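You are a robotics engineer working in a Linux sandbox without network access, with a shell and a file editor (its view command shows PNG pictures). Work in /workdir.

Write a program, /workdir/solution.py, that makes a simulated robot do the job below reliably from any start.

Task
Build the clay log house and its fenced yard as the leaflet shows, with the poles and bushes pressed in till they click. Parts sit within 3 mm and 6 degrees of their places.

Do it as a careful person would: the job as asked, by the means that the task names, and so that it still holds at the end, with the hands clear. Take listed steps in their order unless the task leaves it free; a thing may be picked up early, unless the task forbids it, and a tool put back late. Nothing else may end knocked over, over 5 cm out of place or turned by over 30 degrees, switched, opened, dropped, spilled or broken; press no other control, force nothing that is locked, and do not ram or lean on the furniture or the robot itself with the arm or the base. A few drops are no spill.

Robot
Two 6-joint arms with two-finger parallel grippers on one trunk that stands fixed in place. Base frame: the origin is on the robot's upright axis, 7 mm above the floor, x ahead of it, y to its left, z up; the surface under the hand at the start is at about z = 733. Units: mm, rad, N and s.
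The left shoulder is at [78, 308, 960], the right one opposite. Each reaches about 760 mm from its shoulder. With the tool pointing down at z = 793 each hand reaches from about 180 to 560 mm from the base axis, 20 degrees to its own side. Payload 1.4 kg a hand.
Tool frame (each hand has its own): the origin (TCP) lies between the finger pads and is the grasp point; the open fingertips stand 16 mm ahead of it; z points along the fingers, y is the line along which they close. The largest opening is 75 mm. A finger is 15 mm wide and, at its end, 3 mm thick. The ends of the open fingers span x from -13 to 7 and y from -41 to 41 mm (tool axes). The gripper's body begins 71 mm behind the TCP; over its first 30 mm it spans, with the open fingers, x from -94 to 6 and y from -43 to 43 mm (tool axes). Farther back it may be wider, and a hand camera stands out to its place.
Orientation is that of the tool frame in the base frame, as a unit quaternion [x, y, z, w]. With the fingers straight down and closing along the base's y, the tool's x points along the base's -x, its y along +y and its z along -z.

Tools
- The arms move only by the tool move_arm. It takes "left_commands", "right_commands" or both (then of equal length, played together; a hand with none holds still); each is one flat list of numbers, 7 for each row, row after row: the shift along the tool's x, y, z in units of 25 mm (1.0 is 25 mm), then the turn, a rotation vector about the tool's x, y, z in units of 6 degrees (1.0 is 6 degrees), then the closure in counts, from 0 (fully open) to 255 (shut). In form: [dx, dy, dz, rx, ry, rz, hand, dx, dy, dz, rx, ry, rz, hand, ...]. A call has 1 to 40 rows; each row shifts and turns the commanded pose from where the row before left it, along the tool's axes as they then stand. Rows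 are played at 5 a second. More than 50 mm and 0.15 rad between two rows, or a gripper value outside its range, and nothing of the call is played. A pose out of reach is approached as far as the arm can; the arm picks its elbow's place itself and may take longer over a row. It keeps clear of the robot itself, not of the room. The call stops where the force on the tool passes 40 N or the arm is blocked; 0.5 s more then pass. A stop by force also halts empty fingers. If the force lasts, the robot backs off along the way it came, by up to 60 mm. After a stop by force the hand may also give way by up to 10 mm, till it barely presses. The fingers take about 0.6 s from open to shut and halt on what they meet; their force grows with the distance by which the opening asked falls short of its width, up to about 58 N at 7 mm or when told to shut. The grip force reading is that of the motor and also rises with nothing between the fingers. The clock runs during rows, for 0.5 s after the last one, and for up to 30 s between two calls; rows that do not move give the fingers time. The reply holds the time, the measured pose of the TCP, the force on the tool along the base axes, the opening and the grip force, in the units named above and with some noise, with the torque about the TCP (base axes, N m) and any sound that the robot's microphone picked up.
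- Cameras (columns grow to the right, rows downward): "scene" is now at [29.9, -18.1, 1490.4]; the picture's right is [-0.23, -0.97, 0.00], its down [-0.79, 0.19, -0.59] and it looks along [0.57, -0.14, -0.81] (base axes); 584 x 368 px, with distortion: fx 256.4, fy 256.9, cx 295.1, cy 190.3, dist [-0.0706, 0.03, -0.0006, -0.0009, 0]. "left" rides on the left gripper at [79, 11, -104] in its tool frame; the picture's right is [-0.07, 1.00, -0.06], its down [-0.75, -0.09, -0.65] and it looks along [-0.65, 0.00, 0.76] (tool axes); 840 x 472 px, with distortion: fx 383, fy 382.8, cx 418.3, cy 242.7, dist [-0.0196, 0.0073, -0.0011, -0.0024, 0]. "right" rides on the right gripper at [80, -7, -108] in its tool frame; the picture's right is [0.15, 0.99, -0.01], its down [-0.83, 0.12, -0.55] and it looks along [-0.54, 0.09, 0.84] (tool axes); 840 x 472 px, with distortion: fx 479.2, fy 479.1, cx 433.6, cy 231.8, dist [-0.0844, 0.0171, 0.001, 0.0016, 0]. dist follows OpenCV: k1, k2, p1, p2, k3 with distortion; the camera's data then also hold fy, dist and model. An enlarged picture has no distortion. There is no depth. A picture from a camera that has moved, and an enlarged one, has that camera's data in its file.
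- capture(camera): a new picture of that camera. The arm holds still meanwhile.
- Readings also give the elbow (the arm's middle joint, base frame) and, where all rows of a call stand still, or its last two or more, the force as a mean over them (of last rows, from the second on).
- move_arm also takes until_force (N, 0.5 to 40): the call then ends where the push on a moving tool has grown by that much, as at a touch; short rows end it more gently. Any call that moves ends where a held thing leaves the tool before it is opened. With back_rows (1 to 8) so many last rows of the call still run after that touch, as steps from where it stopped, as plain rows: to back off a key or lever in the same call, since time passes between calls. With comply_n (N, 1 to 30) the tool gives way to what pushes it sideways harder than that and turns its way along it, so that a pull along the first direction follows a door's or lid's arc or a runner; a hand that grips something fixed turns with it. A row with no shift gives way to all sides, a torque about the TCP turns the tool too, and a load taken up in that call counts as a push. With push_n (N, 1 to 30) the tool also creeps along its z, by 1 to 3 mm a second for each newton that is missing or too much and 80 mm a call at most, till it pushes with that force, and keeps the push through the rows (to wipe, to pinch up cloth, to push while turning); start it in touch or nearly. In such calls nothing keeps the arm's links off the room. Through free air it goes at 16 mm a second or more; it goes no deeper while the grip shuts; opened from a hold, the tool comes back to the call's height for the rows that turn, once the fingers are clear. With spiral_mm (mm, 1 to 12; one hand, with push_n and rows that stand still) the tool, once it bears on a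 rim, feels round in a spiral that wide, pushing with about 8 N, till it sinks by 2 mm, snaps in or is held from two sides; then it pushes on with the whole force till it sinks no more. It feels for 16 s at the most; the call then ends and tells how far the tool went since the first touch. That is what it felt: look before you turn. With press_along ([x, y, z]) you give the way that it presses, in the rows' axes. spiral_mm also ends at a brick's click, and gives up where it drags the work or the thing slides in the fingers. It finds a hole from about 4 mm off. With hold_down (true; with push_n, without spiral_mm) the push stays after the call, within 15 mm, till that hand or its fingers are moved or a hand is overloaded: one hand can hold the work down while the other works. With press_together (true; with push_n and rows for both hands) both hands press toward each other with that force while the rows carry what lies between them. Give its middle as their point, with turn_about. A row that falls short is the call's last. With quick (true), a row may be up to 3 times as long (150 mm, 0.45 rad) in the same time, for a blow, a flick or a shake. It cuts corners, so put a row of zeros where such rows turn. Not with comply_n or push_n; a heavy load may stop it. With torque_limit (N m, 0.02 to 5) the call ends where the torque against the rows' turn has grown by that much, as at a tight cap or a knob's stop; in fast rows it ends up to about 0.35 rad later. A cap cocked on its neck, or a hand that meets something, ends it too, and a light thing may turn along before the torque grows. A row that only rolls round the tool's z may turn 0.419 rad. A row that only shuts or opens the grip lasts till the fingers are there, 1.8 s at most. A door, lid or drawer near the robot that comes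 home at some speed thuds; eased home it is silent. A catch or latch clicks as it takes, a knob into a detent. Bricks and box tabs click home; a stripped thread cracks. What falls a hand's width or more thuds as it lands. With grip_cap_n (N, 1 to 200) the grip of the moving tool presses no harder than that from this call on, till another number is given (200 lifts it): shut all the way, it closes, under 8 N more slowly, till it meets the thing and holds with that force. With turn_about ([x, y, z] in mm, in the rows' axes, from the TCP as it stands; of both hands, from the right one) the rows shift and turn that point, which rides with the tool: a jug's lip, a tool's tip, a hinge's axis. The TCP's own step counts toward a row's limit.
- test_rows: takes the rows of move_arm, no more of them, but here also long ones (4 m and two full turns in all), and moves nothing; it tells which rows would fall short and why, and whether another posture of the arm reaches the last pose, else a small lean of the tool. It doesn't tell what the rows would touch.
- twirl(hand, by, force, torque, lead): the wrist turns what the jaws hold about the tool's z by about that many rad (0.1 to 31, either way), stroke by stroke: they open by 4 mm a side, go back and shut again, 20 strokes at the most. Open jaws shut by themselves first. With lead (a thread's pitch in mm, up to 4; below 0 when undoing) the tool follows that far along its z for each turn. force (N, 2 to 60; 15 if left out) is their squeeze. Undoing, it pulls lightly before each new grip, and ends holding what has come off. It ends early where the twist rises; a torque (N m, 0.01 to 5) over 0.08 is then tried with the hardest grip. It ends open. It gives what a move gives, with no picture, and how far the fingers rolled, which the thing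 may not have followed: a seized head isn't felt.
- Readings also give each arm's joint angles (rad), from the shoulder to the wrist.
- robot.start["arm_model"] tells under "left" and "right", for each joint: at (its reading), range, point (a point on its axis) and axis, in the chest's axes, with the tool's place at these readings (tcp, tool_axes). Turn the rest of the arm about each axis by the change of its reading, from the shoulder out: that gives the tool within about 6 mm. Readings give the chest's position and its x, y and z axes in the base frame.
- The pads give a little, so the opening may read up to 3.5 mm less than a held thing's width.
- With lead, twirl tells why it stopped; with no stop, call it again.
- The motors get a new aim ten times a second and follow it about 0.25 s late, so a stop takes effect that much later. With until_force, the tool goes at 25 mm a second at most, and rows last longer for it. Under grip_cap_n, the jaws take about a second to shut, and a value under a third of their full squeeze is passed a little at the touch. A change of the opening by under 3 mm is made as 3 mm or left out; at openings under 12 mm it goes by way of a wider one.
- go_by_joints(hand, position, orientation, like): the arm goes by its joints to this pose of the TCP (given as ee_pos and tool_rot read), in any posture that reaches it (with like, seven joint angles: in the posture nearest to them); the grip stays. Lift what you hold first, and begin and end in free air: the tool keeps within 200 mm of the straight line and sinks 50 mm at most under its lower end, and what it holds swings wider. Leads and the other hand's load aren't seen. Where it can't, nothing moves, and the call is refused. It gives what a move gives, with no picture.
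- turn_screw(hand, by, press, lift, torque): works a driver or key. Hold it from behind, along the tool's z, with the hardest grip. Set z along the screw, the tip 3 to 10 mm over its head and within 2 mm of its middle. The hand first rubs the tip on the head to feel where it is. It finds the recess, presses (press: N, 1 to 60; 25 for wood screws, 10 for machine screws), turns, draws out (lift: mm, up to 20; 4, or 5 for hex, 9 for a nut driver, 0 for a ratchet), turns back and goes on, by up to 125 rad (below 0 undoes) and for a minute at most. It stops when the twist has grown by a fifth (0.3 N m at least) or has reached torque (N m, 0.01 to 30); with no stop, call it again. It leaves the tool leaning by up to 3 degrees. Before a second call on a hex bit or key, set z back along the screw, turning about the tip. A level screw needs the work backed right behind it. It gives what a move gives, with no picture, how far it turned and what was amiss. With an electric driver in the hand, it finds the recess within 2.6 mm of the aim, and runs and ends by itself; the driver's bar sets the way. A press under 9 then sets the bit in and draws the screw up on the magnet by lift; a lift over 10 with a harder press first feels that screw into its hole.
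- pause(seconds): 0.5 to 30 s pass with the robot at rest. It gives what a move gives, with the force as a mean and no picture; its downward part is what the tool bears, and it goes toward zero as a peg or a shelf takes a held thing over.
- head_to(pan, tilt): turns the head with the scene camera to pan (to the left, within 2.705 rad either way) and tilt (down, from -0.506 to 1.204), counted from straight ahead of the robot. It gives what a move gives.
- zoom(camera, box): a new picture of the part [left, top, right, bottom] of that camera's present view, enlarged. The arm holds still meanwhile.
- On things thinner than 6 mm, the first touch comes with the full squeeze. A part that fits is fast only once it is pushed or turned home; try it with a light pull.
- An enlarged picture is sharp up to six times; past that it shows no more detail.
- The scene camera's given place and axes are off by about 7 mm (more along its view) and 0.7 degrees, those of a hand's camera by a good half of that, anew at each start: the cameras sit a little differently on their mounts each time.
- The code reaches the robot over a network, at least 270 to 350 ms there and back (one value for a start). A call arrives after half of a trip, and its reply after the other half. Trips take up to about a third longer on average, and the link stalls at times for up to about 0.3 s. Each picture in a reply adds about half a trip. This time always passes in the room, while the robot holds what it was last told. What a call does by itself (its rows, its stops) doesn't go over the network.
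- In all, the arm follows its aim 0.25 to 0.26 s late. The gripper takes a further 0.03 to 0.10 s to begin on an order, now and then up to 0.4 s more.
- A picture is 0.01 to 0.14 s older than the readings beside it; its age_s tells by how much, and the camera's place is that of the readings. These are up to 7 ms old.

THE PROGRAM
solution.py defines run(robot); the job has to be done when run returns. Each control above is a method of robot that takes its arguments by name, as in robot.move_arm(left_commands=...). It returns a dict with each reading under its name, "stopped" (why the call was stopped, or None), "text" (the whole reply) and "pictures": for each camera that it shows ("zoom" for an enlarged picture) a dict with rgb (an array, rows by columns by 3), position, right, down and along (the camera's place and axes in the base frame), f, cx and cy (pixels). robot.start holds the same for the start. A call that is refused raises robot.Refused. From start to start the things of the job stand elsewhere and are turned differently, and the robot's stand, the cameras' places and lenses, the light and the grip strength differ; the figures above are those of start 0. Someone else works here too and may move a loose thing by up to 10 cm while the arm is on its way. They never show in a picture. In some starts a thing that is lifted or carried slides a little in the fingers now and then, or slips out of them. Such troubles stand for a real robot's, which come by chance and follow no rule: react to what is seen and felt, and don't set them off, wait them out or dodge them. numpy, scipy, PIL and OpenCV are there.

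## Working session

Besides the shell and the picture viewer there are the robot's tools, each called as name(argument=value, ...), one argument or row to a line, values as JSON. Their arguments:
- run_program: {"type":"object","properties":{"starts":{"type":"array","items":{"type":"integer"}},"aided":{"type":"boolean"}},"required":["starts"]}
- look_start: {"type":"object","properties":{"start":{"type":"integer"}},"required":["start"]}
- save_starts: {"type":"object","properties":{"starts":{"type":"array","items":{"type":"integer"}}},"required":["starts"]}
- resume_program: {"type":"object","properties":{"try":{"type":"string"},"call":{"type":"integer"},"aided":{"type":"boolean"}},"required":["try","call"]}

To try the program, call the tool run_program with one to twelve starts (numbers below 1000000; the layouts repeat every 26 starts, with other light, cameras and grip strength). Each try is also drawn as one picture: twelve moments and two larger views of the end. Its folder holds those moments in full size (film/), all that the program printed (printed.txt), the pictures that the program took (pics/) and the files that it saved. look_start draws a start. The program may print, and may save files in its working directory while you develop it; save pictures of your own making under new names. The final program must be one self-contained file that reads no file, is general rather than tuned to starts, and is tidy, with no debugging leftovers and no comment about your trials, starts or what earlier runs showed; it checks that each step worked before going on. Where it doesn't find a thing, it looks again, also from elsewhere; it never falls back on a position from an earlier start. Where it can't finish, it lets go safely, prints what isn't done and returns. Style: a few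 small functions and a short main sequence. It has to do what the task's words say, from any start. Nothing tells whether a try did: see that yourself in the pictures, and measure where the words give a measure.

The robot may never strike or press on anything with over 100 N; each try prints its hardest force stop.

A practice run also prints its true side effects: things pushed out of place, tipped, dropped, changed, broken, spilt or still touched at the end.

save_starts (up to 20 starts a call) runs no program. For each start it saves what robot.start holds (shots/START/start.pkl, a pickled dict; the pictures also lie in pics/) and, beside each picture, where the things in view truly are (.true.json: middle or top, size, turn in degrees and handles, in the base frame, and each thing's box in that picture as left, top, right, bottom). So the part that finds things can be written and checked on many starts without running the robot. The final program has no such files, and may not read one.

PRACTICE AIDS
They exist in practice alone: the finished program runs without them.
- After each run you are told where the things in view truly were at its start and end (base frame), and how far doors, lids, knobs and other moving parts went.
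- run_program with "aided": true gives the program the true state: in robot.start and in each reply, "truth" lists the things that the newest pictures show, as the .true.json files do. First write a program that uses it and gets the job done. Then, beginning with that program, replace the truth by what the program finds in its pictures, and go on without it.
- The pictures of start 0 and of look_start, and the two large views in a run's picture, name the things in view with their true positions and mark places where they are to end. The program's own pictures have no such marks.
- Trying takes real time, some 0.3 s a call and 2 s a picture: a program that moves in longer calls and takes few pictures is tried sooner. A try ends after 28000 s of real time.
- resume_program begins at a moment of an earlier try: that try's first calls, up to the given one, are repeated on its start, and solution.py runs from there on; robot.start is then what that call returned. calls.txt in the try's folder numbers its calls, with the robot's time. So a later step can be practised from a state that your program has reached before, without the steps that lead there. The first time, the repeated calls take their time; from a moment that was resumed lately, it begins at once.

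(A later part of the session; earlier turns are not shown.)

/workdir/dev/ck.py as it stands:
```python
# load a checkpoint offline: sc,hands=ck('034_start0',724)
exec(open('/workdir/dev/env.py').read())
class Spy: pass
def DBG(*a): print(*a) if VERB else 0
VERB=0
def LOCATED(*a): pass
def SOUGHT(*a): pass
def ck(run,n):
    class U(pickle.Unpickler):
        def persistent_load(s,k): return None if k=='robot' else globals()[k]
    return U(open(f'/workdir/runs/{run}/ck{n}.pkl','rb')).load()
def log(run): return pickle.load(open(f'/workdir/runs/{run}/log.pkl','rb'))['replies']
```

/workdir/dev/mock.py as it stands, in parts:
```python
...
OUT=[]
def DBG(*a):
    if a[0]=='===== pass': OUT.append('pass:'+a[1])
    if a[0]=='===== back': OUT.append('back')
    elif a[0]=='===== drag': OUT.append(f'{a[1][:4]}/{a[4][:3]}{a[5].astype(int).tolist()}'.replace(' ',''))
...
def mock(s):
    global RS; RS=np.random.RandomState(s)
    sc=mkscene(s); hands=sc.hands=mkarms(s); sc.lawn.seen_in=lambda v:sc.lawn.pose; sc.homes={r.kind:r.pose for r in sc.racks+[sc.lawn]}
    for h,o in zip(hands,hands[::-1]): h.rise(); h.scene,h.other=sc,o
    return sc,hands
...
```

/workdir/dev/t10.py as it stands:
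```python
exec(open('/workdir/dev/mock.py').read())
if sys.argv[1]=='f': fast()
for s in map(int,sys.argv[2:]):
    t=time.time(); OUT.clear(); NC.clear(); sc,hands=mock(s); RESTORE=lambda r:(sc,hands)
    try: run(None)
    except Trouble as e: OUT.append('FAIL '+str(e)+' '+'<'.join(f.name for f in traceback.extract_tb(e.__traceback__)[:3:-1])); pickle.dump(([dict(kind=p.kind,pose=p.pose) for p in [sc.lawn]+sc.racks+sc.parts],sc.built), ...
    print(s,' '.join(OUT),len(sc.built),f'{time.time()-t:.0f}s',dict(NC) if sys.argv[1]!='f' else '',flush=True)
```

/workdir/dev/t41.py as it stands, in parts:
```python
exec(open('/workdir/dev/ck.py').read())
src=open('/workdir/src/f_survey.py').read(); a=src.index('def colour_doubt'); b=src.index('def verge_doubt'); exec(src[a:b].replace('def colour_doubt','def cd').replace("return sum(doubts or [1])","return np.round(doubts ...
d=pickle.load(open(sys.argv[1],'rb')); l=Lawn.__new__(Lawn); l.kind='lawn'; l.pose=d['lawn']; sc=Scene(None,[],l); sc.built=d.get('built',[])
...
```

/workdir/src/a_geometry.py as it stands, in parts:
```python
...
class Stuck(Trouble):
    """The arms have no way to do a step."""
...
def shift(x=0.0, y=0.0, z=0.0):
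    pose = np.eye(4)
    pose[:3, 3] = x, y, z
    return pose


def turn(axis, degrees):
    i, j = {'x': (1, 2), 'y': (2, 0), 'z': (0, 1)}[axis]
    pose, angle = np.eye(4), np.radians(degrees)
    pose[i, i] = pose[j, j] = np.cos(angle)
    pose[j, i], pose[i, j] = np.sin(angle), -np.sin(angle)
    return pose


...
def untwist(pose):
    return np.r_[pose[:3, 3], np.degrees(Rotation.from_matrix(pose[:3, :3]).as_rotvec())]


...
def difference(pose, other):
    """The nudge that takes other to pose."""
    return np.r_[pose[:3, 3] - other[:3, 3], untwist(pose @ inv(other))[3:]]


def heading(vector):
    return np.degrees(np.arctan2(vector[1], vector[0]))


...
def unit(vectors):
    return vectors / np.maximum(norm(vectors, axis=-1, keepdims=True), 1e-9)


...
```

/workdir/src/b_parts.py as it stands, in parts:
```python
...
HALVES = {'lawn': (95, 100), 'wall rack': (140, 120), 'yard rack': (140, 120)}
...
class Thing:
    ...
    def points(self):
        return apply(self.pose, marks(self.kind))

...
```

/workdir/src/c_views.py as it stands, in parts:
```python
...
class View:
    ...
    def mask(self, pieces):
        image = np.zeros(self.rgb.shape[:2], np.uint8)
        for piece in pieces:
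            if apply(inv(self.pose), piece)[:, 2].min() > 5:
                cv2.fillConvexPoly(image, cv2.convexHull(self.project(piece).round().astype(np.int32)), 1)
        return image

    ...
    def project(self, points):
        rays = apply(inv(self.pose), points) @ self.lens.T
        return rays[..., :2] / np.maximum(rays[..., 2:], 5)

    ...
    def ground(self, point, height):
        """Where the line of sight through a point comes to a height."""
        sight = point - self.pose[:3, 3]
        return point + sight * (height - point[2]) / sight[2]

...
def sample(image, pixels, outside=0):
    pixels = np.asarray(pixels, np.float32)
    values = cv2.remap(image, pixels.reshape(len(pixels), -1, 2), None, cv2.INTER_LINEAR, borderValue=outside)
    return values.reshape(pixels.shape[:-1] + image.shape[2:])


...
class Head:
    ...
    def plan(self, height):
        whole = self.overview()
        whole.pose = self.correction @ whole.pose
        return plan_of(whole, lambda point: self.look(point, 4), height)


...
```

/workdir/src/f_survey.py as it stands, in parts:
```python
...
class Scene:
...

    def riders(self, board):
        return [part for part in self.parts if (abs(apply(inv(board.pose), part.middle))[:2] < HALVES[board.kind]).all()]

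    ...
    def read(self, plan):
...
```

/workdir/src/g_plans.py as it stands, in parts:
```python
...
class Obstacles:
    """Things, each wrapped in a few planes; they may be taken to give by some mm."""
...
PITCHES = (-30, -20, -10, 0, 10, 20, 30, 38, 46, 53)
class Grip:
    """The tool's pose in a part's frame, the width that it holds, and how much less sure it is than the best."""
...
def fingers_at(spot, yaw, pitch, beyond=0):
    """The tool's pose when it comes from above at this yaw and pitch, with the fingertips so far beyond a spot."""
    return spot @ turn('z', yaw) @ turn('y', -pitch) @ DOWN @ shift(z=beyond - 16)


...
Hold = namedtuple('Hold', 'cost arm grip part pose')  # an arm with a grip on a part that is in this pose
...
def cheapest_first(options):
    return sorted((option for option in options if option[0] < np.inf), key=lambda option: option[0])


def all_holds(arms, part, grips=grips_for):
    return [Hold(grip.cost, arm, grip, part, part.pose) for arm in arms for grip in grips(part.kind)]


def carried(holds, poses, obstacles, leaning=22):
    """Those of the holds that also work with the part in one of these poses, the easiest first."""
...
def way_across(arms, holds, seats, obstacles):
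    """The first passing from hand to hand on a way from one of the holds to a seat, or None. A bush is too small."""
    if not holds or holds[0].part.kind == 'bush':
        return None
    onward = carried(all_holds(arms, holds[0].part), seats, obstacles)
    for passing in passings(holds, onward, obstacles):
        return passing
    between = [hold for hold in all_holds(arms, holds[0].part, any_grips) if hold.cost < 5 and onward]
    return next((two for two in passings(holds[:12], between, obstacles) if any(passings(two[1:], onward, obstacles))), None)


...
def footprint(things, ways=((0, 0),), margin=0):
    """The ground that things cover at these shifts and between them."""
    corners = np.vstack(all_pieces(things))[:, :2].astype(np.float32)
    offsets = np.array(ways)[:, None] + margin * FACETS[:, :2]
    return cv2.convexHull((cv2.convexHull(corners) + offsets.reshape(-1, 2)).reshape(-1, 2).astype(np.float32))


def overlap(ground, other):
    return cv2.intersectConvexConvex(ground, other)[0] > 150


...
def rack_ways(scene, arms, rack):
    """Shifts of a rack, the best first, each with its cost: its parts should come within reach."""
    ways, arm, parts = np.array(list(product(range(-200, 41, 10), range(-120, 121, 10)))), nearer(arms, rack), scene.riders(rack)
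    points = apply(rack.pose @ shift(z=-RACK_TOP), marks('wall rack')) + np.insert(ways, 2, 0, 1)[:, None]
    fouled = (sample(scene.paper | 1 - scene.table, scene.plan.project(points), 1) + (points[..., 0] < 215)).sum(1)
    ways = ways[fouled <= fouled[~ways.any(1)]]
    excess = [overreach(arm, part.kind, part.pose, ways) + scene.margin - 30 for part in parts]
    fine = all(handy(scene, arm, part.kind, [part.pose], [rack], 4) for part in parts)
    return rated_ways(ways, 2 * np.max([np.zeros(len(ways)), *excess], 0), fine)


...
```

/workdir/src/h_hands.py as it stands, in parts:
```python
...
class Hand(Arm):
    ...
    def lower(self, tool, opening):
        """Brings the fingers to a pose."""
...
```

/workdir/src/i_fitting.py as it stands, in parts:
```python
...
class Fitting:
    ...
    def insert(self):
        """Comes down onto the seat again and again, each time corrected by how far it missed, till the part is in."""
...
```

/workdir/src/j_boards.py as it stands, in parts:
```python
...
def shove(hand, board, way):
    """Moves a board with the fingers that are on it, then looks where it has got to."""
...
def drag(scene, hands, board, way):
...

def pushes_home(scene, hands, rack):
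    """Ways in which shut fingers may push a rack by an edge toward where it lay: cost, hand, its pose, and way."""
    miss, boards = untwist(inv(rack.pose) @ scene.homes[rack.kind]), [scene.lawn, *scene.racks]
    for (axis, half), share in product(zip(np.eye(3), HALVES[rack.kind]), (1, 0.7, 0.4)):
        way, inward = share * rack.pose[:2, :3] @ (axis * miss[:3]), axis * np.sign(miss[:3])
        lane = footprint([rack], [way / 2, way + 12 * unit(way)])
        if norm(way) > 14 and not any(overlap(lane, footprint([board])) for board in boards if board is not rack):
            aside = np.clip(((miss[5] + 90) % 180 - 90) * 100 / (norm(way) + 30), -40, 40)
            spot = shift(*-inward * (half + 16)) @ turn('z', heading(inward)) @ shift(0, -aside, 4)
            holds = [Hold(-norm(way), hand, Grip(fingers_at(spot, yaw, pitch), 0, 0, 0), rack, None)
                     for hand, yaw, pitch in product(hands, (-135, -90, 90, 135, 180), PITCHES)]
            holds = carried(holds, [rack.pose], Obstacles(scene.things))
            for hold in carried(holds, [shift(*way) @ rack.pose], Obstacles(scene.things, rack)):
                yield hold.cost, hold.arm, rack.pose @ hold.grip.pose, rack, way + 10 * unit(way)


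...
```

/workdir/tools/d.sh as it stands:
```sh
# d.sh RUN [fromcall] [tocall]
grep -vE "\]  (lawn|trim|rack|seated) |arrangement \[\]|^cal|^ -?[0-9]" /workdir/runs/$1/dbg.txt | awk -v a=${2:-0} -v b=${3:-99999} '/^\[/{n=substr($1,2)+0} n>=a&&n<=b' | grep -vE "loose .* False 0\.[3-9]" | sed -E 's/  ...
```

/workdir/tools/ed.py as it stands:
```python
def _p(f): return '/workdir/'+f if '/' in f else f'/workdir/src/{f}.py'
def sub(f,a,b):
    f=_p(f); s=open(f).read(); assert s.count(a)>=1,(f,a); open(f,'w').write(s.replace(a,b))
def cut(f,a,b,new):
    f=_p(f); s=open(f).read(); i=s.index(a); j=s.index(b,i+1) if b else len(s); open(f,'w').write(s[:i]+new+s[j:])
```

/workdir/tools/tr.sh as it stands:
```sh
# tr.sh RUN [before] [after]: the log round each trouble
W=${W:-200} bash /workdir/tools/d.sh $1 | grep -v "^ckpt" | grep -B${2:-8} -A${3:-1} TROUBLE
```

```bash
cd /workdir && cat > dev/t49.py <<'E'
exec(open('/workdir/dev/ck.py').read())
def show(sc):
    v=sc.plan; im=np.ascontiguousarray(v.rgb[...,::-1]); im[cv2.morphologyEx(sc.paper,cv2.MORPH_GRADIENT,np.ones((3,3)))>0]=(255,0,255)
    for b in (sc.lawn,*sc.racks):
        for pose,col in ((b.pose,(255,255,0)),(sc.homes[b.kind],(0,255,0))):
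            g=footprint([Thing(b.kind,pose)]); cv2.polylines(im,[v.project(np.insert(g[:,0],2,sc.height,1)).round().astype(np.int32)],True,col,1)
    return im
if __name__=='__main__':
    ims=[show(ck(*a.split(':'))[0]) for a in sys.argv[1:]]; cv2.imwrite('/workdir/v/a.png',cv2.resize(np.vstack(ims),None,fx=.8,fy=.8,interpolation=cv2.INTER_AREA))
E
python3 dev/t49.py 037_start37:64 037_start37:878; grep -n "HALVES\b.*=\|RACK_TOP.*=\|LAWN_THICKNESS.*=" src/*.py; for r in runs/03[4-7]*/dbg.txt; do echo $r $(grep -E "===== (back|drag)" $r | awk '{print $4,$5}' | tr '\n' ';' | sed "s/\[('//g; s/drag /d/g; s/back /b/g"); done
```

```text
src/b_parts.py:63:RACK_TOP, LAWN_THICKNESS = 14, 18
src/b_parts.py:64:HALVES = {'lawn': (95, 100), 'wall rack': (140, 120), 'yard rack': (140, 120)}
runs/034_start0/dbg.txt dyard;dlawn;
runs/034_start13/dbg.txt dlawn;dwall;dlawn;dlawn;dyard;
runs/034_start4/dbg.txt dwall;dlawn;dlawn;
runs/035_start10/dbg.txt dlawn;dwall;
runs/035_start11/dbg.txt dyard;dyard;dlawn;dlawn;dlawn;
runs/035_start6/dbg.txt dyard;dlawn;dwall;bwall;bwall;b[];
runs/035_start7/dbg.txt dwall;dlawn;dwall;dlawn;dyard;bwall;bwall;b[];
runs/035_start8/dbg.txt dlawn;dlawn;dwall;dyard;bwall;bwall;byard;b[];
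runs/035_start9/dbg.txt dlawn;dwall;
runs/036_start10/dbg.txt
runs/037_start12/dbg.txt dyard;dlawn;dwall;bwall;byard;b[];
runs/037_start14/dbg.txt dlawn;dlawn;dlawn;dlawn;dwall;bwall;b[];
runs/037_start15/dbg.txt dyard;dlawn;byard;b[];
runs/037_start16/dbg.txt dlawn;dlawn;dwall;
runs/037_start36/dbg.txt dlawn;dwall;bwall;b[];
runs/037_start37/dbg.txt dyard;dyard;dlawn;dlawn;byard;byard;dlawn;byard;dlawn;byard;dlawn;byard;byard;dlawn;byard;byard;dlawn;byard;b[];
```

View /workdir/v/a.png

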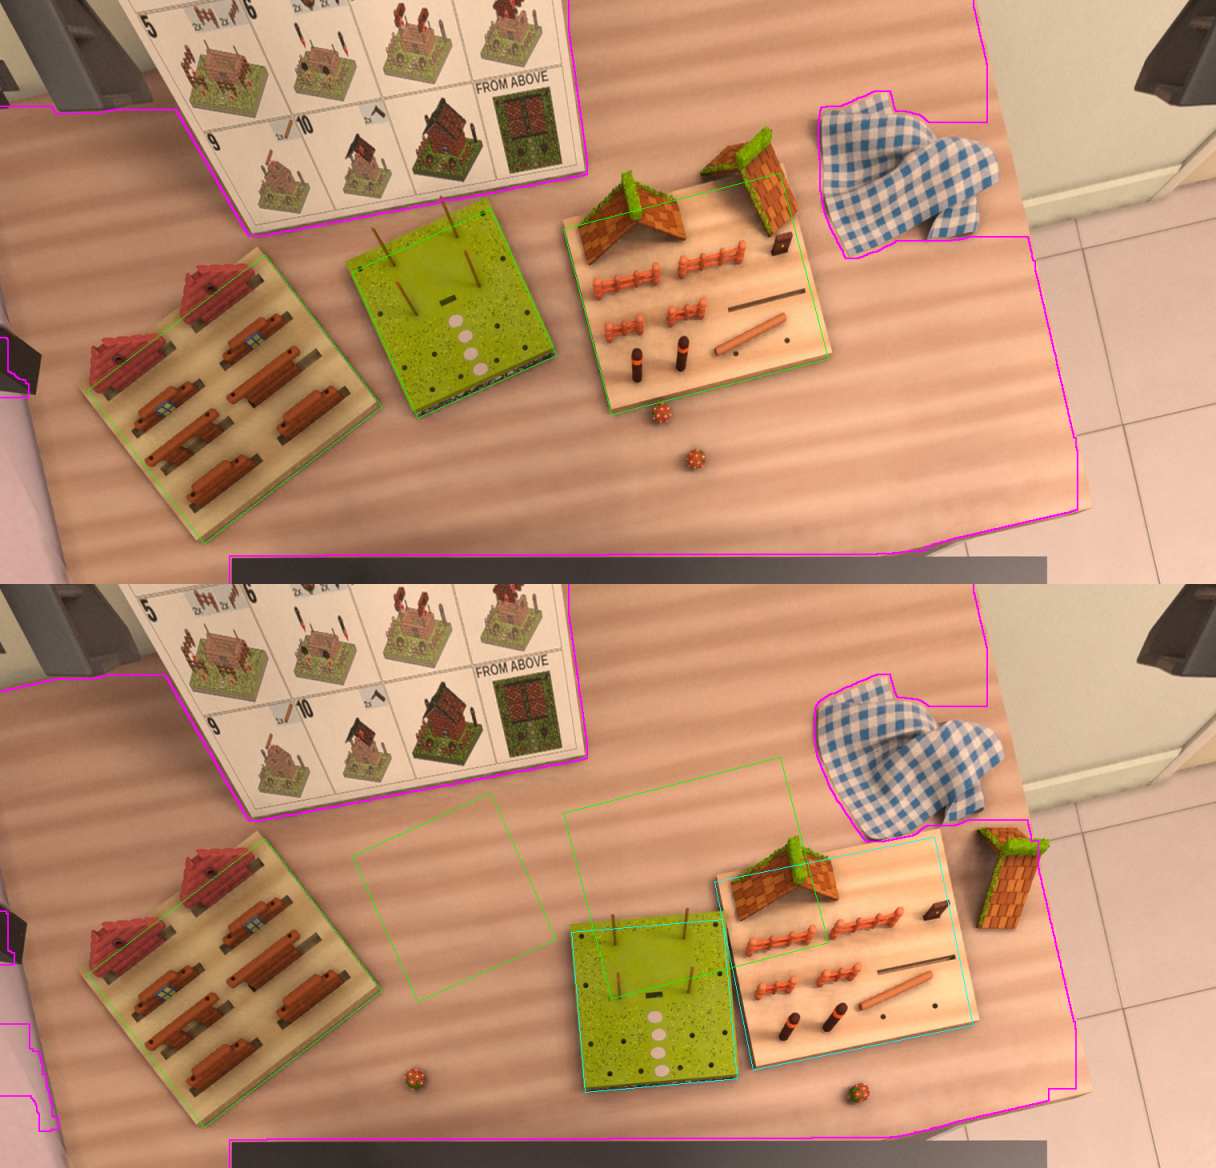

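```bash
cd /workdir && W=200 bash tools/d.sh 037_start37 60 246 | grep -v "located\|gripped"; cat tools/all.sh; cat dev/t20.py 2>/dev/null | head -70
```

```text
[64] surveyed; missing [] wall [800 0.]
ckpt 64
[64] arrangement [('yard rack', array([-100, -120])), ('lawn', array([-158., -182.]))]
[64] ===== aside roof half
[83] ===== aside bush
[106] ===== aside bush
[134] ===== drag yard rack [-100 -120] right short fence [-100 -120.]
[152] hauled [-100 -120.] [-100.8 -121.3 -0.2 -0.8 0.5 -0 ] [1.6, 1.9, 0.4]
[158] arrangement [('yard rack', array([0, -60])), ('lawn', array([-128., -242.]))]
[158] ===== aside roof half
[174] ===== drag yard rack [0 -60] right door [0 -60.]
[185] hauled [0 -60.] [0.3 -64.7 0.8 -1.2 -0.2 -0.9] [-1.2, 0.8, -0.3]
[191] arrangement [('lawn', array([-128., -242.]))]
[191] ===== drag lawn [-128.3 -242.3] left dowel [-128.3 -242.3]
[211] hauled [-128.3 -242.3] [-136.3 -251.7 -0.5 -1.4 1.2 -1.3] [4.7, 5.4, 0.5]
[217] arrangement [('lawn', array([18., -24.]))]
[217] ===== drag lawn [17.9 -24.3] left dowel [17.9 -24.3]
[225] hauled [17.9 -24.3] [22.4 -34.2 1 -3 -0.8 -0.3] [-8.4, 10.5, -1.8]
[245] surveyed; missing [] wall [800 0.]
ckpt 245
[245] ===== lower side wall
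export OMP_NUM_THREADS=1 OPENBLAS_NUM_THREADS=1; cd /workdir
(python3 dev/t10.py $1 0 1 2 3 4 5 6 7 8 9 > /tmp/s0.txt 2>&1 &  python3 dev/t10.py $1 10 11 12 13 14 15 16 17 18 19 > /tmp/s1.txt 2>&1; wait); cat /tmp/s0.txt /tmp/s1.txt | grep -v "looking again"
exec(open('/workdir/dev/env.py').read())
RAW=[];D=[]
for d,ns in (('030_start1',[38]),('029_start2',[4]),('028_start1',[1]),('030_start1',[3]),('030_start1',[41])):
    V,t=pickle.load(open(f'runs/{d}/o{ns[0]:03d}.pkl','rb')); print(d,ns)
    g=t['pose'] if ns!=[41] else pickle.load(open(f'runs/{d}/g040.pkl','rb'))[0]
    for x in V:
        v=mkview(x); v.cover=x['cover']; t0=time.time(); s,p=bush_in(v,g,20)
        print(f'{s:.2f}',(p@BALL_MIDDLE-g@BALL_MIDDLE)[:3,3]@v.pose[:3,:3],f'head {heading(p[:,2]):.1f} tilt {np.degrees(np.arccos(p[2,2])):.1f} scale {v.scale(p[:3,3]):.1f} t {time.time()-t0:.2f}')
        if s: D.append((v,RAW[0],RAW[1],(g@BALL_MIDDLE)[:3,3]))
def model(q): return np.array([apply(turn('z',30*k+q[5]*(k%2))@turn('y',s),(0,0,r)) for k,(s,r) in enumerate([(0,q[0])]+[(q[1],q[2]),(q[3],q[4])]*6)])
M=[]
for v,p,h,c in D:
    f=unit(ROSES)@unit(apply(inv(p),v.pose[:3,3])); g=norm(v.project(apply(p,ROSES))[:,None]-h,axis=2)/v.scale(c); ok=(f>.45)&(g.min(1)<1); M.append((ok,h[g.argmin(1)][ok],f[ok]))
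def res(x):
    R=model(x); out=[[(x[0]-x[4])*100]]
    for (v,p,h,c),(ok,hh,f),e in zip(D,M,x[6:].reshape(-1,6)):
        P=p@twist(e); out+=[(v.project(apply(P,R[ok]))-hh).ravel()/v.scale(c)/.05,(P[:3,3]-c)/2]
    return np.concatenate(out)
r=least_squares(res,np.r_[11.8,47,11.8,88,11.8,0,np.zeros(6*len(D))],loss='soft_l1'); print(r.x[:6].tolist(),np.median(abs(r.fun)))
```

```bash
cd /workdir && cat dev/t10.py; sed -n 55,125p src/b_parts.py
```

```text
exec(open('/workdir/dev/mock.py').read())
if sys.argv[1]=='f': fast()
for s in map(int,sys.argv[2:]):
    t=time.time(); OUT.clear(); NC.clear(); sc,hands=mock(s); RESTORE=lambda r:(sc,hands)
    try: run(None)
    except Trouble as e: OUT.append('FAIL '+str(e)+' '+'<'.join(f.name for f in traceback.extract_tb(e.__traceback__)[:3:-1])); pickle.dump(([dict(kind=p.kind,pose=p.pose) for p in [sc.lawn]+sc.racks+sc.parts],sc.built),open(f'/tmp/fail{s}.pkl','wb'))
    print(s,' '.join(OUT),len(sc.built),f'{time.time()-t:.0f}s',dict(NC) if sys.argv[1]!='f' else '',flush=True)
    up, around = np.linspace(1, -1, count), 2.39996 * np.arange(count)
    return np.c_[np.sqrt(1 - up ** 2) * np.cos(around), np.sqrt(1 - up ** 2) * np.sin(around), up]


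def patch(x, y, half_x, half_y):
    return block((x - half_x, x + half_x), (y - half_y, y + half_y), (RACK_TOP,))


RACK_TOP, LAWN_THICKNESS = 14, 18
HALVES = {'lawn': (95, 100), 'wall rack': (140, 120), 'yard rack': (140, 120)}
BALL_MIDDLE = shift(z=10.8)
ROSES = np.array([apply(turn('z', 30 * k) @ turn('y', slope), (0, 0, 11.38))
                  for k, slope in enumerate([0] + [47.3, 88.6] * 6)])
SLOTS = list(product((-68, 68), (-87, -29, 29, 87)))
WALLS = ('lower side wall', 'window wall', 'plain end wall', 'doorway wall', 'gable')
SHAPES = {  # pieces by their stuff; later ones show in front of earlier ones
    'lower side wall': {'clay': logs(-43, 43, 0, 1, 2) + logs(-27, 27, 3)},
    'window wall': {'clay': logs(-43, 43, 0, 1) + logs(-27, 27, 2)},
    'plain end wall': {'clay': logs(-36, 36, 0, 1, 2) + logs(-52, 52, 3)},
    'doorway wall': {'clay': logs(-36, -11, 0, 1, 2) + logs(11, 36, 0, 1, 2) + logs(-52, 52, 3)},
    'gable': {'clay': logs(-36, 36, 0, 1) + logs(-52, 52, 2) + gable_top()},
    'door': {'dark': [block((-10, 10), (-3, 3), (-8, 26))]},
    'short fence': {'wood': [peg(-19, 8), peg(19, 8)], 'fence': fence(19, [0])},
    'long fence': {'wood': [peg(-36, 8), peg(36, 8)], 'fence': fence(36, [-12, 12])},
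    'pole': {'wood': [peg(0, 7)], 'dark': [rod((0, 0, 0), (0, 0, 42), 6, 2.5), rod((0, 0, 40), (0, 0, 60), 6, 4)],
             'fence': [rod((0, 0, 41.5), (0, 0, 48.5), 6.7, 1)]},
    'bush': {'wood': [peg(0, 7)], 'roses': [apply(BALL_MIDDLE, 11.7 * directions(200))]},
    'beam': {'wood': [rod((-47.5, 0, 5), (47.5, 0, 5), 5, 1)]},
    'roof half': {'tile': roof_slopes(), 'moss': roof_moss()},
    'wall rack': {'wood': [patch(0, 0, 140, 120)], 'dark': [patch(x, y, 53, 6.2) for x, y in SLOTS]},
    'yard rack': {'wood': [patch(0, 0, 140, 120)],
                  'dark': [patch(78.5, -37.5, 49, 3), patch(25.5, -91.5, 3, 3), patch(90.5, -91.5, 3, 3)]},
    'lawn': {'moss': [block((-95, 95), (-100, 100), (-LAWN_THICKNESS, 0))]},
    'dowel': {'wood': [rod((0, 0, 0), (0, 0, 60), 2, 2)]},
    'table': {'wood': [block((0, 1000), (-900, 900), (-300, 0))]},
    'trunk': {'dark': [block((-100, 165), (-415, 415), (700, 897))]},
    'neck': {'dark': [block((-100, 60), (-70, 70), (897, 1500))]},
    'room wall': {'paint': [block((-700, 700), (0, 500), (-500, 900))]},
}
SHAPES['upturned bush'] = dict(reversed(SHAPES['bush'].items()))
TONES = {  # least and most redness and brightness, beside the lawn's
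    'clay': ((0.7, -0.35), (1.3, 0)), 'fence': ((0.55, -0.2), (1.1, 0.3)), 'dark': ((0.45, -0.6), (1, -0.15)),
    'wood': ((0.35, -0.05), (0.75, 0.3)), 'tile': ((0.45, -0.3), (1, 0.1)), 'moss': ((-0.2, -0.2), (0.15, 0.1)),
    'roses': ((0, -0.2), (1.1, 0.15))}
SEATS = {  # where parts stand in the racks
    'wall rack': [(WALLS, shift(x, y, 5)) for x, y in SLOTS],
    'yard rack': [((kind,), shift(x, y, RACK_TOP)) for kind, xs, y in (
        ('long fence', (-85, 20), 15.5), ('door', (108,), 15.5), ('short fence', (-102, -24.5), -39),
        ('pole', (-99, -44), -91.5)) for x in xs],
}


def pair(x, y, z=0, yaw=0):
    return [shift(side * x, y, z) @ turn('z', yaw) for side in (-1, 1)]


STEPS = [  # the leaflet's steps: each part with its place on the lawn
    [('lower side wall', place) for place in pair(42, 38, 0, 90)],
    [('door', shift(0, 5))],
    [('doorway wall', shift(0, 5)), ('plain end wall', shift(0, 71))],
    [('short fence', place) for place in pair(43, -86)] + [('long fence', place) for place in pair(82, -12, 0, 90)],
    [('bush', place) for place in pair(42, -48)] + [('pole', place) for place in pair(82, 84)],
    [('window wall', place) for place in pair(42, 38, 36, 90)],
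    [('gable', shift(0, y, 36)) for y in (5, 71)],
    [('beam', shift(0, 38, 92) @ turn('z', 90))],
    [('roof half', shift(0, 38 + side * 25.7, 57) @ turn('z', side * 90)) for side in (-1, 1)],
]
KIT = [kind for step in STEPS for kind, _ in step]
STANDING = {  # what stays up on a flat top, with the turns in which to look for it
    'roof half': range(0, 360, 8), **dict.fromkeys(WALLS, range(0, 180, 4)), 'beam': range(0, 180, 3), 'bush': [0]}
FALLEN = {  # the pitches and rolls in which a part comes to rest on a flat top
```

```bash
cd /workdir && cat dev/mock.py; grep -n "def marks" -A8 src/*.py; grep -n "def mask" -A12 src/c_views.py
```

```text
exec(open('/workdir/dev/env.py').read())
import traceback
OUT=[]
def DBG(*a):
    if a[0]=='===== pass': OUT.append('pass:'+a[1])
    if a[0]=='===== back': OUT.append('back')
    elif a[0]=='===== drag': OUT.append(f'{a[1][:4]}/{a[4][:3]}{a[5].astype(int).tolist()}'.replace(' ',''))
def SOUND(r): return ''
def CKPT(*a): pass
def LOCATED(*a): pass
def TROUBLE(t): OUT.append('TROUBLE '+str(t))
NC=Counter(); RESUME=1; TRIES=3; STATE={}
def _jump(self,angles):
    NC['jump']+=1
    if ((angles<JOINT_LOW)|(angles>JOINT_HIGH)).any(): print('LIMIT',angles)
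    self.read=self.command=self.forward(angles)
def _play(self,path,**o):
    NC['play']+=1; NC['rows']+=len(path); self.read=self.command=self.forward(path[-1]); self.width=max(self.opening,getattr(self,'want',0)); self.clicks=1
def _look(self,point,radius):
    NC['look']+=1; return View(np.zeros((475,840,3),np.uint8),self.lens,self.pose@self.mount)
Arm.jump=_jump; Arm.play=_play; Arm.look=_look; Arm.straining=lambda s,a,f:np.zeros(6); LAG=LAG*0+1e-6
_g=Hand.grasp
def g(self,thing,grip,*a): self.want=grip.width; return _g(self,thing,grip,*a)
Hand.grasp=g
_ld=Hand.lay_down
def ld(self,pose): OUT.append(f'lay:{self.load.kind[:5]}{pose[:2,3].astype(int).tolist()}'.replace(' ','')); _ld(self,pose); self.scene.parts[-1].known=1
Hand.lay_down=ld
def located(views,part,*a):
    if part.kind=='bush' and len(views)>1 and not hasattr(part,'known'): part.known=1; return 1,Thing('bush',shift(*(part.pose@BALL_MIDDLE)[:3,3]-(0,0,12))@turn('z',RS.uniform(0,360))@ball_lying())
    return 1,Thing(part.kind,part.pose)
Scene.survey=lambda s,*a:None
def look_again(*a): pass
Scene.track=lambda s,b:None
def mock(s):
    global RS; RS=np.random.RandomState(s)
    sc=mkscene(s); hands=sc.hands=mkarms(s); sc.lawn.seen_in=lambda v:sc.lawn.pose; sc.homes={r.kind:r.pose for r in sc.racks+[sc.lawn]}
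    for h,o in zip(hands,hands[::-1]): h.rise(); h.scene,h.other=sc,o
    return sc,hands
def fast():
    def tr(self,*goals): self.read=self.command=goals[0]
    Hand.travel=tr
    def ex(self,part,grip):
        self.scene.latest=part
        if part.kind=='bush' and not hasattr(part,'known'): part.known=1; part.pose=shift(*(part.pose@BALL_MIDDLE)[:3,3]-(0,0,12))@turn('z',RS.uniform(0,360))@ball_lying()
    Hand.examine=ex
    Fitting.insert=lambda s:s.hand.travel(s.hand.holding(s.seat)); Fitting.release=lambda s:s.hand.let_go()
src/b_parts.py:140:def marks(kind):
src/b_parts.py-141-    """Points spread over a part."""
src/b_parts.py-142-    points = np.hstack([np.linspace(piece, piece.mean(0), 6) for piece in pieces_of(kind, np.eye(4))]).reshape(-1, 3)
src/b_parts.py-143-    chosen, distances = [], 1000 - points[:, 2]
src/b_parts.py-144-    while distances.max() > 9:
src/b_parts.py-145-        chosen.append(points[distances.argmax()])
src/b_parts.py-146-        distances = np.minimum(distances, norm(points - chosen[-1], axis=1))
src/b_parts.py-147-    return np.array(chosen)
src/b_parts.py-148-
16:    def mask(self, pieces):
17-        image = np.zeros(self.rgb.shape[:2], np.uint8)
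18-        for piece in pieces:
19-            if apply(inv(self.pose), piece)[:, 2].min() > 5:
20-                cv2.fillConvexPoly(image, cv2.convexHull(self.project(piece).round().astype(np.int32)), 1)
21-        return image
22-
23-    def hide(self, pieces):
24-        """Marks what other things take up of the picture."""
25-        self.cover = cv2.dilate(self.mask(pieces), np.ones((5, 5)))
26-
27-    def project(self, points):
28-        rays = apply(inv(self.pose), points) @ self.lens.T
```

```bash
cd /workdir && bash tools/all.sh f > /tmp/before.txt; cat > /tmp/e.py <<'E'
exec(open('/workdir/tools/ed.py').read())
sub('f_survey',"""    def riders(self, board):
""","""    def paper_in(self, ground):
        \"\"\"How many square mm of paper or cloth lie on a piece of ground.\"\"\"
        return cv2.countNonZero(self.plan.mask([np.insert(ground[:, 0], 2, self.height, 1)]) & self.paper)

    def riders(self, board):
""")
sub('g_plans',"""    fouled = (sample(scene.paper | 1 - scene.table, scene.plan.project(points), 1) + (points[..., 0] < 215)).sum(1)
    ways = ways[fouled <= fouled[~ways.any(1)]]
""","""    overhang = (sample(1 - scene.table, scene.plan.project(points), 1) + (points[..., 0] < 215)).sum(1)
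    swept = np.array([scene.paper_in(footprint([rack], [(0, 0), way])) for way in ways])
    ways = ways[(overhang <= overhang[~ways.any(1)]) & (swept < swept.min() + 300)]
""")
cut('j_boards','def pushes_home','',"""def pushes_home(scene, hands, board):
    \"\"\"Ways in which shut fingers may push a board by an edge toward where it lay: cost, hand, its pose, board, way.\"\"\"
    miss, others = untwist(inv(board.pose) @ scene.homes[board.kind]), {scene.lawn, *scene.racks} - {board}
    paper = sum(scene.paper_in(footprint([Thing(board.kind, pose)])) for pose in (board.pose, scene.homes[board.kind]))
    beside = Obstacles(scene.things, board)
    beyond = Obstacles(scene.fixtures + scene.racks) if board is scene.lawn else beside
    for (axis, half), share in product(zip(np.eye(3), HALVES[board.kind]), (1, 0.7, 0.4)):
        way, inward = share * board.pose[:2, :3] @ (axis * miss[:3]).clip(-150, 150), axis * np.sign(miss[:3])
        lane = footprint([board], [way / 2, way + 12 * unit(way)])
        swept = max(0, scene.paper_in(footprint([board], [(0, 0), way])) - paper)
        if norm(way) > 14 and swept < 500 * (1 + scene.setbacks) and not any(overlap(lane, footprint([other])) for other in others):
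            aside = np.clip(((miss[5] + 90) % 180 - 90) * 100 / (norm(way) + 30), -half / 3, half / 3)
            spot = shift(*-inward * (half + 16)) @ turn('z', heading(inward)) @ shift(0, -aside, scene.height + 4 - board.pose[2, 3])
            holds = [Hold(swept / 20 - norm(way), hand, Grip(fingers_at(spot, yaw, pitch), 0, 0, 0), board, None)
                     for hand, yaw, pitch in product(hands, (-135, -90, 90, 135, 180), PITCHES)]
            for gone, obstacles in ((0 * way, Obstacles(scene.things)), (14 * unit(way), beside), (way, beyond)):
                holds = carried(holds, [shift(*gone) @ board.pose], obstacles)
            for hold in holds:
                yield hold.cost, hold.arm, board.pose @ hold.grip.pose, board, way + 10 * unit(way)


def put_racks_back(scene, hands):
    \"\"\"Pushes the racks to where they lay; the lawn is moved back only while it is in their way.\"\"\"
    for _ in range(20):
        astray = [rack for rack in scene.racks if norm((scene.homes[rack.kind] - rack.pose)[:2, 3]) > 32]
        DBG('===== back', [(rack.kind, difference(scene.homes[rack.kind], rack.pose).round()) for rack in astray])
        if not astray:
            return
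        pushes = (cheapest_first(chain(*(pushes_home(scene, hands, rack) for rack in astray)))
                  or cheapest_first(pushes_home(scene, hands, scene.lawn)))
        if pushes:
            _, hand, tool, board, way = pushes[0]
            DBG('===== push', board.kind, way)
            hand.lower(tool, 0)
            shove(hand, board, way)
        else:
            drag(scene, hands, scene.lawn, 50 * unit((scene.homes['lawn'] - scene.lawn.pose)[:2, 3]))
    raise Stuck('the racks are not back in their places')
""")
sub('dev/mock.py',"""    if a[0]=='===== back': OUT.append('back')
""","""    if a[0]=='===== push': OUT.append(f'push:{a[1][:4]}{a[2].astype(int).tolist()}'.replace(' ',''))
""")
E
python3 /tmp/e.py; bash tools/all.sh f > /tmp/after.txt; cut -c1-200 /tmp/before.txt | sed 's/ back//g'; echo; cut -c1-330 /tmp/after.txt
```

```text
0 lay:doorw[315,390] yard/lon[-50,60] lawn/dow[-131,102] lay:roof[300,240] lay:roof[480,195] lawn/sho[39,-30] 20 13s 
1 lawn/dow[-167,-58] lay:roof[405,-525] lay:bush[516,-60] yard/sho[-80,0] lay:bush[255,-306] lay:bush[405,-216] 20 21s 
2 lay:roof[330,-480] lay:beam[285,-300] yard/sho[0,-20] lay:bush[338,-195] lawn/dow[-205,-17] wall/low[-110,0] lay:roof[510,-45] lay:roof[495,-255] 20 13s 
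3 lay:roof[465,-495] lay:bush[255,-218] lay:bush[255,-293] yard/lon[-120,-109] lawn/dow[-171,-149] lawn/pol[37,32] lawn/pol[37,32] lawn/sho[37,32] 20 12s 
4 lay:beam[270,255] lay:bush[336,-420] lay:bush[411,-420] wall/gab[-140,-80] lawn/dow[-107,-83] lawn/dow[-59,-46] lay:roof[435,225] lay:bush[397,-424] lay:roof[495,495] lawn/sho[39,30] 
5 lawn/dow[-154,40] lay:lower[270,420] wall/pla[-60,20] lay:roof[390,-540] lay:bush[321,-405] lay:bush[330,-216] lay:roof[525,-270] 20 19s 
6 lay:roof[450,-495] lay:roof[285,-390] lay:bush[276,-195] lay:bush[277,169] yard/sho[-70,-30] lawn/dow[-165,-90] wall/low[-60,-20] lay:bush[270,-186] lay:bush[261,165] 20 18s 
7 wall/low[-110,20] lawn/dow[-149,68] lay:roof[540,-135] yard/lon[-20,0] lay:bush[349,-382] lay:bush[255,-171] 20 17s 
8 lawn/dow[-85,-3] lawn/dow[-85,-3] wall/low[-180,0] lay:roof[315,-510] lay:bush[334,-202] 20 11s 
9 lawn/dow[-100,15] lawn/dow[-52,7] lay:lower[510,60] wall/pla[-130,0] lay:bush[270,-248] lay:bush[270,-231] 20 26s 
10 lay:roof[300,225] lawn/dow[-172,34] lay:roof[420,-540] lay:bush[246,-375] lay:bush[255,-308] wall/gab[-80,0] lay:bush[274,-397] 20 23s 
11 lay:roof[480,-420] lay:bush[240,-231] lay:bush[259,292] yard/sho[-100,-120] lay:roof[495,-450] yard/doo[0,-60] lawn/dow[-126,-243] lay:bush[375,-201] lawn/sho[23,44] lawn/pol[23,44] 
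12 lawn/dow[-204,-76] wall/pla[-70,0] lay:roof[420,-480] lay:roof[540,-195] 20 11s 
13 lawn/dow[-90,49] lawn/dow[-90,49] lawn/dow[-20,11] wall/doo[-140,60] 20 9s 
14 lawn/dow[-66,14] lawn/dow[-66,14] lay:beam[270,-330] lay:bush[411,-555] wall/low[-120,0] lay:roof[495,330] 20 9s 
15 lawn/dow[-68,-31] lay:bush[321,-270] yard/sho[-50,0] 20 8s 
16 lawn/dow[-67,-10] lawn/dow[-67,-10] lay:bush[247,-169] lay:bush[246,-240] wall/gab[-100,0] lay:bush[289,-322] lay:roof[510,405] 20 49s 
17 lawn/dow[-75,1] lawn/dow[-75,1] lay:bush[246,-165] wall/pla[-70,0] lay:roof[345,390] lay:bush[262,-244] 20 16s 
18 lawn/dow[-191,-56] lay:doorw[315,510] wall/low[-90,0] lay:bush[300,-263] lay:roof[525,-225] 20 15s 
19 lawn/dow[-70,-20] lay:roof[525,-510] lay:beam[345,-330] lay:bush[306,-225] yard/pol[-80,0] 20 9s 

0 lay:doorw[315,390] yard/lon[-50,60] lawn/dow[-131,102] lay:roof[300,240] lay:roof[480,195] push:yard[63,-3] push:lawn[-18,-78] push:yard[-4,-66] 20 13s 
1 lawn/dow[-167,-58] lay:roof[405,-525] lay:bush[516,-60] yard/sho[-80,0] lay:bush[255,-306] lay:bush[405,-216] push:yard[89,8] 20 20s 
2 lay:roof[330,-495] lay:beam[285,-300] yard/sho[0,-40] lay:bush[412,-349] lawn/dow[-195,-37] wall/low[-110,0] lay:roof[525,-75] push:wall[119,7] push:lawn[9,72] push:yard[13,46] 20 14s 
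3 lay:roof[465,-480] lay:bush[247,175] lay:bush[307,220] yard/lon[-190,-100] lawn/dow[-181,-139] lawn/pol[39,30] lawn/sho[39,30] push:yard[1,52] push:lawn[115,5] push:lawn[-3,83] push:yard[2,63] push:yard[159,-5] 20 12s 
4 lay:beam[270,255] lay:bush[336,-420] lay:bush[411,-420] wall/gab[-140,-80] lawn/dow[-107,-83] lawn/dow[-59,-46] lay:roof[435,225] lay:bush[397,-424] lay:roof[495,495] lawn/sho[39,30] push:lawn[91,-9] lawn/sho[15,47] push:wall[1,67] push:wall[148,-2] 20 16s 
5 lawn/dow[-154,40] lay:lower[270,420] wall/pla[-60,20] lay:roof[390,-540] lay:bush[321,-405] lay:bush[330,-216] lay:roof[525,-270] push:wall[68,4] 20 19s 
6 lay:roof[450,-495] lay:roof[285,-390] lay:bush[292,-214] yard/sho[-50,-30] lawn/dow[-165,-90] wall/low[-60,-20] lay:bush[495,-248] push:wall[71,5] push:yard[60,1] 20 16s 
7 wall/low[-110,20] lawn/dow[-149,68] lay:roof[540,-135] yard/lon[-20,0] lay:bush[349,-382] lay:bush[255,-171] push:wall[116,13] push:wall[3,-32] 20 18s 
8 lawn/dow[-85,-3] lawn/dow[-85,-3] wall/low[-180,0] lay:roof[315,-510] lay:bush[334,-202] push:wall[148,-59] push:wall[29,71] 20 11s 
9 lawn/dow[-100,15] lawn/dow[-52,7] lay:lower[510,60] wall/pla[-130,0] lay:bush[270,-248] lay:bush[270,-231] push:wall[127,-40] push:wall[14,46] 20 24s 
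10 lay:roof[300,225] lawn/dow[-172,34] lay:roof[420,-540] lay:bush[246,-375] lay:bush[255,-308] wall/gab[-80,0] lay:bush[274,-397] push:wall[89,7] 20 22s 
11 lay:roof[465,-405] lay:bush[337,-400] lay:bush[250,292] yard/sho[-130,-110] lay:roof[495,-450] lay:bush[235,-292] yard/doo[30,-70] lawn/dow[-126,-243] lawn/sho[23,44] push:lawn[145,66] push:yard[-17,67] push:lawn[24,11] push:yard[-22,86] lawn/lon[-24,43] lawn/lon[-24,43] push:yard[147,38] 20 17s 
12 lawn/dow[-204,-76] wall/pla[-70,0] lay:roof[420,-480] lay:roof[540,-195] push:wall[77,-13] 20 11s 
13 lawn/dow[-90,49] lawn/dow[-90,49] lawn/dow[-20,11] wall/doo[-140,60] push:wall[136,-83] 20 10s 
14 lawn/dow[-66,14] lawn/dow[-66,14] lay:beam[270,-330] lay:bush[411,-555] wall/low[-120,0] lay:roof[495,330] push:wall[129,-7] 20 9s 
15 lawn/dow[-68,-31] lay:bush[321,-270] yard/sho[-50,0] push:yard[59,6] 20 8s 
16 lawn/dow[-67,-10] lawn/dow[-67,-10] lay:bush[247,-169] lay:bush[246,-240] wall/gab[-100,0] lay:bush[289,-322] lay:roof[510,405] push:wall[108,11] 20 48s 
17 lawn/dow[-75,1] lawn/dow[-75,1] lay:bush[246,-165] wall/pla[-70,0] lay:roof[345,390] lay:bush[262,-244] push:wall[79,9] 20 16s 
18 lawn/dow[-191,-56] lay:doorw[315,510] wall/low[-90,0] lay:bush[300,-263] lay:roof[525,-225] push:wall[99,3] 20 13s 
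19 lawn/dow[-70,-20] lay:roof[525,-510] lay:beam[345,-330] lay:bush[306,-225] yard/pol[-80,0] push:yard[87,16] 20 9s 
```

```bash
cd /workdir && cat > /tmp/e.py <<'E'
exec(open('/workdir/tools/ed.py').read())
sub('g_plans',"swept.min() + 300","swept.min() + 800")
sub('g_plans',"""    return [Hold(grip.cost, arm, grip, part, part.pose) for arm in arms for grip in grips(part.kind)]
""","""    \"\"\"Every arm with every grip; after repeated setbacks their costs are varied, so that others get their turn.\"\"\"
    setbacks = max(0, arms[0].scene.setbacks - 1)
    lots = np.random.default_rng(setbacks)
    return [Hold(grip.cost + setbacks * lots.random(), arm, grip, part, part.pose) for arm in arms for grip in grips(part.kind)]
""")
sub('g_plans',"if hold.cost < 5 and onward]","if hold.grip.cost < 5 and onward]")
E
python3 /tmp/e.py; awk '/^\[/{n=substr($1,2)+0} n>=262&&n<=345' runs/037_start14/dbg.txt | grep -v "seated\|loose" | cut -c1-170; echo; W=200 bash tools/tr.sh 037_start15 8 12
```

```text
[263 392s]  lawn right [-1.3  0.5  0.   0.1  0.2  0.1]
[264 392s]  lawn left [-1.3 -2.1 -0.5 -0.4 -0.  -0.2]
[264 392s] located #10 lower side wall 0.76 [-0.3 -0.3 -0.2  0.4  0.2 -0.1] 0.76 0.76 0.76 0.76 true[-0.3 -0.2  0.2] yaw 0 tilt 0/0
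ckpt 264
[264 392s] ===== door
[270 400s] located #11 door 0.6 [-3.4 -0.  -2.8  0.9 -0.5 -1. ] 0.61 0.57 0.51 0.60 true[2.6 0.7 1.9] yaw 2 tilt 0/0
[278 411s] gripped [-0.8 -0.3 -2.5 -0.  -0.  -0.1] 5.1
[279 413s] fetched door left 1.06
[283 417s]  lawn left [-1.  -0.1  0.3 -0.5  0.3 -0.1]
[284 417s]  lawn right None
[285 417s]  lawn right None
[286 417s]  lawn right None
[286 417s] TROUBLE Lost('the door is not made out') sight < measure < insert < _dropping < place_part | 
ckpt 286
[303 427s] surveyed; missing [] wall [528.    4.6]
[303 427s] arrangement []
[303 427s] fetched door left 0.1
[305 453s]  lawn left [-0.7  0.   0.5 -0.5  0.4 -0.1]
[307 456s]  lawn right [-5.9  0.7 -1.2  0.1  0.4  0.3]
[307 456s] located #12 door 0.56 [ 2.4  0.1  2.8 -0.1 -2.3  0.2] 0.52 0.28 0.57 0.25 true[ 0.9 -1.3 -2. ] yaw -0 tilt 13/11
[309 460s]  trim [-0.7  1.6 -8.1  0.1  0.7 -0.1]
[311 463s]  landed [ 0.   0.6  1.6  0.1 -0.  -0. ] [-1.9, 2.2, 4.5]
[313 466s]  pushed 5 [ 1.6 -0.9  0.6 -0.3 -0.5 -0. ] [-1.7, 1.0, 9.0] []
[318 472s]  lawn left [-2.2 -1.4  0.5 -0.6  0.3 -0.3]
[319 472s]  lawn right [-5.9  0.7 -1.1  0.1  0.3  0.2]
[319 472s] located #13 door 0.58 [ 0.5 -0.4 -0.5 -0.3 -0.2  0.3] 0.58 0.52 0.58 0.58 true[-0.5 -0.1  0.5] yaw -0 tilt 0/0
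ckpt 319
[319 472s] ===== doorway wall
[324 480s] located #14 doorway wall 0.73 [-3.4  3.1 -0.5 -0.   0.2  0.2] 0.68 0.74 0.73 0.74 true[ 4.  -2.5  0.5] yaw -0 tilt 0/0
[328 488s] gripped [-0.6  0.7 -0.8 -0.  -0.   0. ] 9.9
[329 490s] fetched doorway wall right 0.08
[333 494s]  lawn right [ 0.   1.   0.4  0.4 -0.  -0.1]
[335 496s]  lawn left [-0.8 -1.8  0.3 -0.2  0.1 -0.1]
[335 496s] located #15 doorway wall 0.75 [ 2.  -0.1 -2.1 -0.3 -0.2 -0.2] 0.75 0.75 0.75 0.75 true[-0.1  0.7 -0.3] yaw 0 tilt 1/1
[337 501s]  trim [-1.6 -1.7 -7.4 -0.2  0.8  0.3]
[339 504s]  landed [ 0.7  0.6 -8.2  0.   0.4  0.1] [-1.0, 0.0, 1.6]
[341 507s]  pushed 5 [-0.1  1.5 -0.9  0.3  0.5 -0.1] [-0.6, -0.7, 4.1] []

[460] located #34 bush 0.6 [0.8 -4.9 -3.9 -22.4 -2.3 -0 ] 0.36 0.41 
[463] gripped [-1.6 -0.4 -1.2 0.1 0.3 -0 ] 22.4
[464] fetched bush right 2.78
[477] located #35 bush 0.6 [-0.8 0.5 0.4 -1.3 -0.9 -0 ] 0.35 0.48 
[483] located #36 bush 0.6 [-10.9 -2.2 0.1 -0.2 2 0 ] 0.51 0.51 
[490] gripped [1 0.4 0.7 0.1 -0.3 -0.1] 20.1
[491] fetched bush right 2.7
[495] located #37 bush 0.46 [6.9 4.9 -1.1 14.6 8.5 0 ] 0.23 
[496] TROUBLE Trouble('the bush has slid too far in the fingers') measure < insert < _dropping < place_part | 
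[513] surveyed; missing [] wall [624 9.1]
[513] fetched bush right 6.44
[526] located #38 bush 0.6 [1.1 7.3 6.5 -16 34.7 0 ] 0.30 0.00 
[534] located #39 bush 0.6 [8.5 -7.8 7 -54.2 -68.1 0 ] 0.50 0.50 
[542] gripped [-1.2 -1.3 -1 -0.1 0.3 -0.2] 21.4
[543] fetched bush right 2.48
[547] located #40 bush 0.6 [-0.4 -0.7 0.4 -2.5 -0.5 0 ] 0.49 
[552] landed [-0 -1 -6.7 -0 0.1 -0.3] [-0.4, 0.4, 6.2]
[553] pushed 10 [-1.2 -0.4 -1 -0.3 0.2 -0 ] [3.0, 1.3, 4.8] ['heard: snap']
[557] ===== bush
[565] located #41 bush 0.6 [0.5 -1.6 1.4 -0.6 -0.7 -0 ] 0.32 0.48 
[570] gripped [-2 -1 -0.8 -0.2 0.4 -0 ] 21.1
```

```bash
cd /workdir && grep -n "class Lawn" -A95 src/c_views.py | cut -d- -f2- | head -120
```

```text
187:class Lawn(Thing):
    """The lawn's pose, and the pattern of its grass by which any picture of it is located."""

    def __init__(self, head):
        super().__init__('lawn', spot_lawn(head.whole))
        view = head.look(self.pose[:3, 3], 5.5)
        self.pose = spot_lawn(view)
        for reach in (20, 6, 3):
            self.pose = self.by_holes(view, reach)
        self.pattern = speckles(view.flat(self.pose, 100, GRAIN)[0])

    def by_holes(self, view, reach):
        rgb, mapping = view.flat(self.pose, 120, GRAIN)
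        shade = np.clip(rgb[..., 1] / cv2.medianBlur(rgb[..., 1], 51).clip(1), 0.45, 0.9).astype(np.float32)
        hole = blur(np.hypot(*np.mgrid[-14:15, -14:15]) > 3.35 / GRAIN, 1)
        scores = cv2.matchTemplate(shade, hole, cv2.TM_CCOEFF_NORMED)
        corners = ((HOLES[:, :2] + 120) / GRAIN).round().astype(int) - 14 - reach
        found = [summit(scores[j:j + 2 * reach + 1, i:i + 2 * reach + 1]) + (i + 14, j + 14) for i, j in corners]
        pose = self.agreed(view, HOLES, found, mapping, self.pose, 3, 7)
        if pose is None:
            raise Trouble("the lawn's holes are not in sight")
        return pose

    def agreed(self, view, points, found, mapping, guess, slack, quorum):
        """The pose on which most of the matches agree, or None."""
        if len(points) < quorum:
            return None
        points, found = np.array(points, float), np.array(found, float)
        good = cv2.findHomography(points[:, :2] / GRAIN, found, cv2.RANSAC, slack, maxIters=5000)[1].ravel() > 0
        if good.sum() < quorum or np.linalg.eigvalsh(np.cov(points[good, :2].T))[0] < 40:
            return None
        return view.locate(points[good], through(mapping, found[good]), guess, self.pose)

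    def by_patches(self, view, guess, reach, slack):
        rgb, mapping = view.flat(guess, 100 + reach * GRAIN, GRAIN)
        seen, points, found = speckles(rgb), [], []
        for j, i in product(range(6, 464, 19), range(18, 452, 18)):
            patch = self.pattern[j:j + 33, i:i + 33]
            scores = cv2.matchTemplate(seen[j:j + 33 + 2 * reach, i:i + 33 + 2 * reach], patch, cv2.TM_CCOEFF_NORMED)
            if patch.std() > 0.015 and 0.55 < scores[1:-1, 1:-1].max() < 0.999:
                points.append(((i + 16) * GRAIN - 100, (j + 16) * GRAIN - 100, 0))
                found.append(summit(scores) + (i + 16, j + 16))
        return self.agreed(view, points, found, mapping, guess, slack, 16)

    def by_keypoints(self, view):
        rgb, mapping = view.flat(self.pose, 260, GRAIN)
        sift = cv2.SIFT_create(8000)
        (known, marks), (seen, candidates) = [sift.detectAndCompute((128 + 800 * image).astype(np.uint8), None)
                                              for image in (self.pattern, speckles(rgb))]
        if len(seen) < 20:
            return None
        pairs = [a for a, b in cv2.BFMatcher().knnMatch(marks, candidates, 2) if a.distance < 0.8 * b.distance]
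        points = [(*np.multiply(known[pair.queryIdx].pt, GRAIN) - 100, 0) for pair in pairs]
        return self.agreed(view, points, [seen[pair.trainIdx].pt for pair in pairs], mapping, self.pose, 4, 10)

    def seen_in(self, view):
        """The lawn's pose as this picture has it, or None."""
        pose = self.by_patches(view, self.pose, 20, 2)
        if pose is None:
            pose = self.by_keypoints(view)
        for reach, slack in ((8, 2), (3, 1)):
            pose = None if pose is None else self.by_patches(view, pose, reach, slack)
        return pose
```

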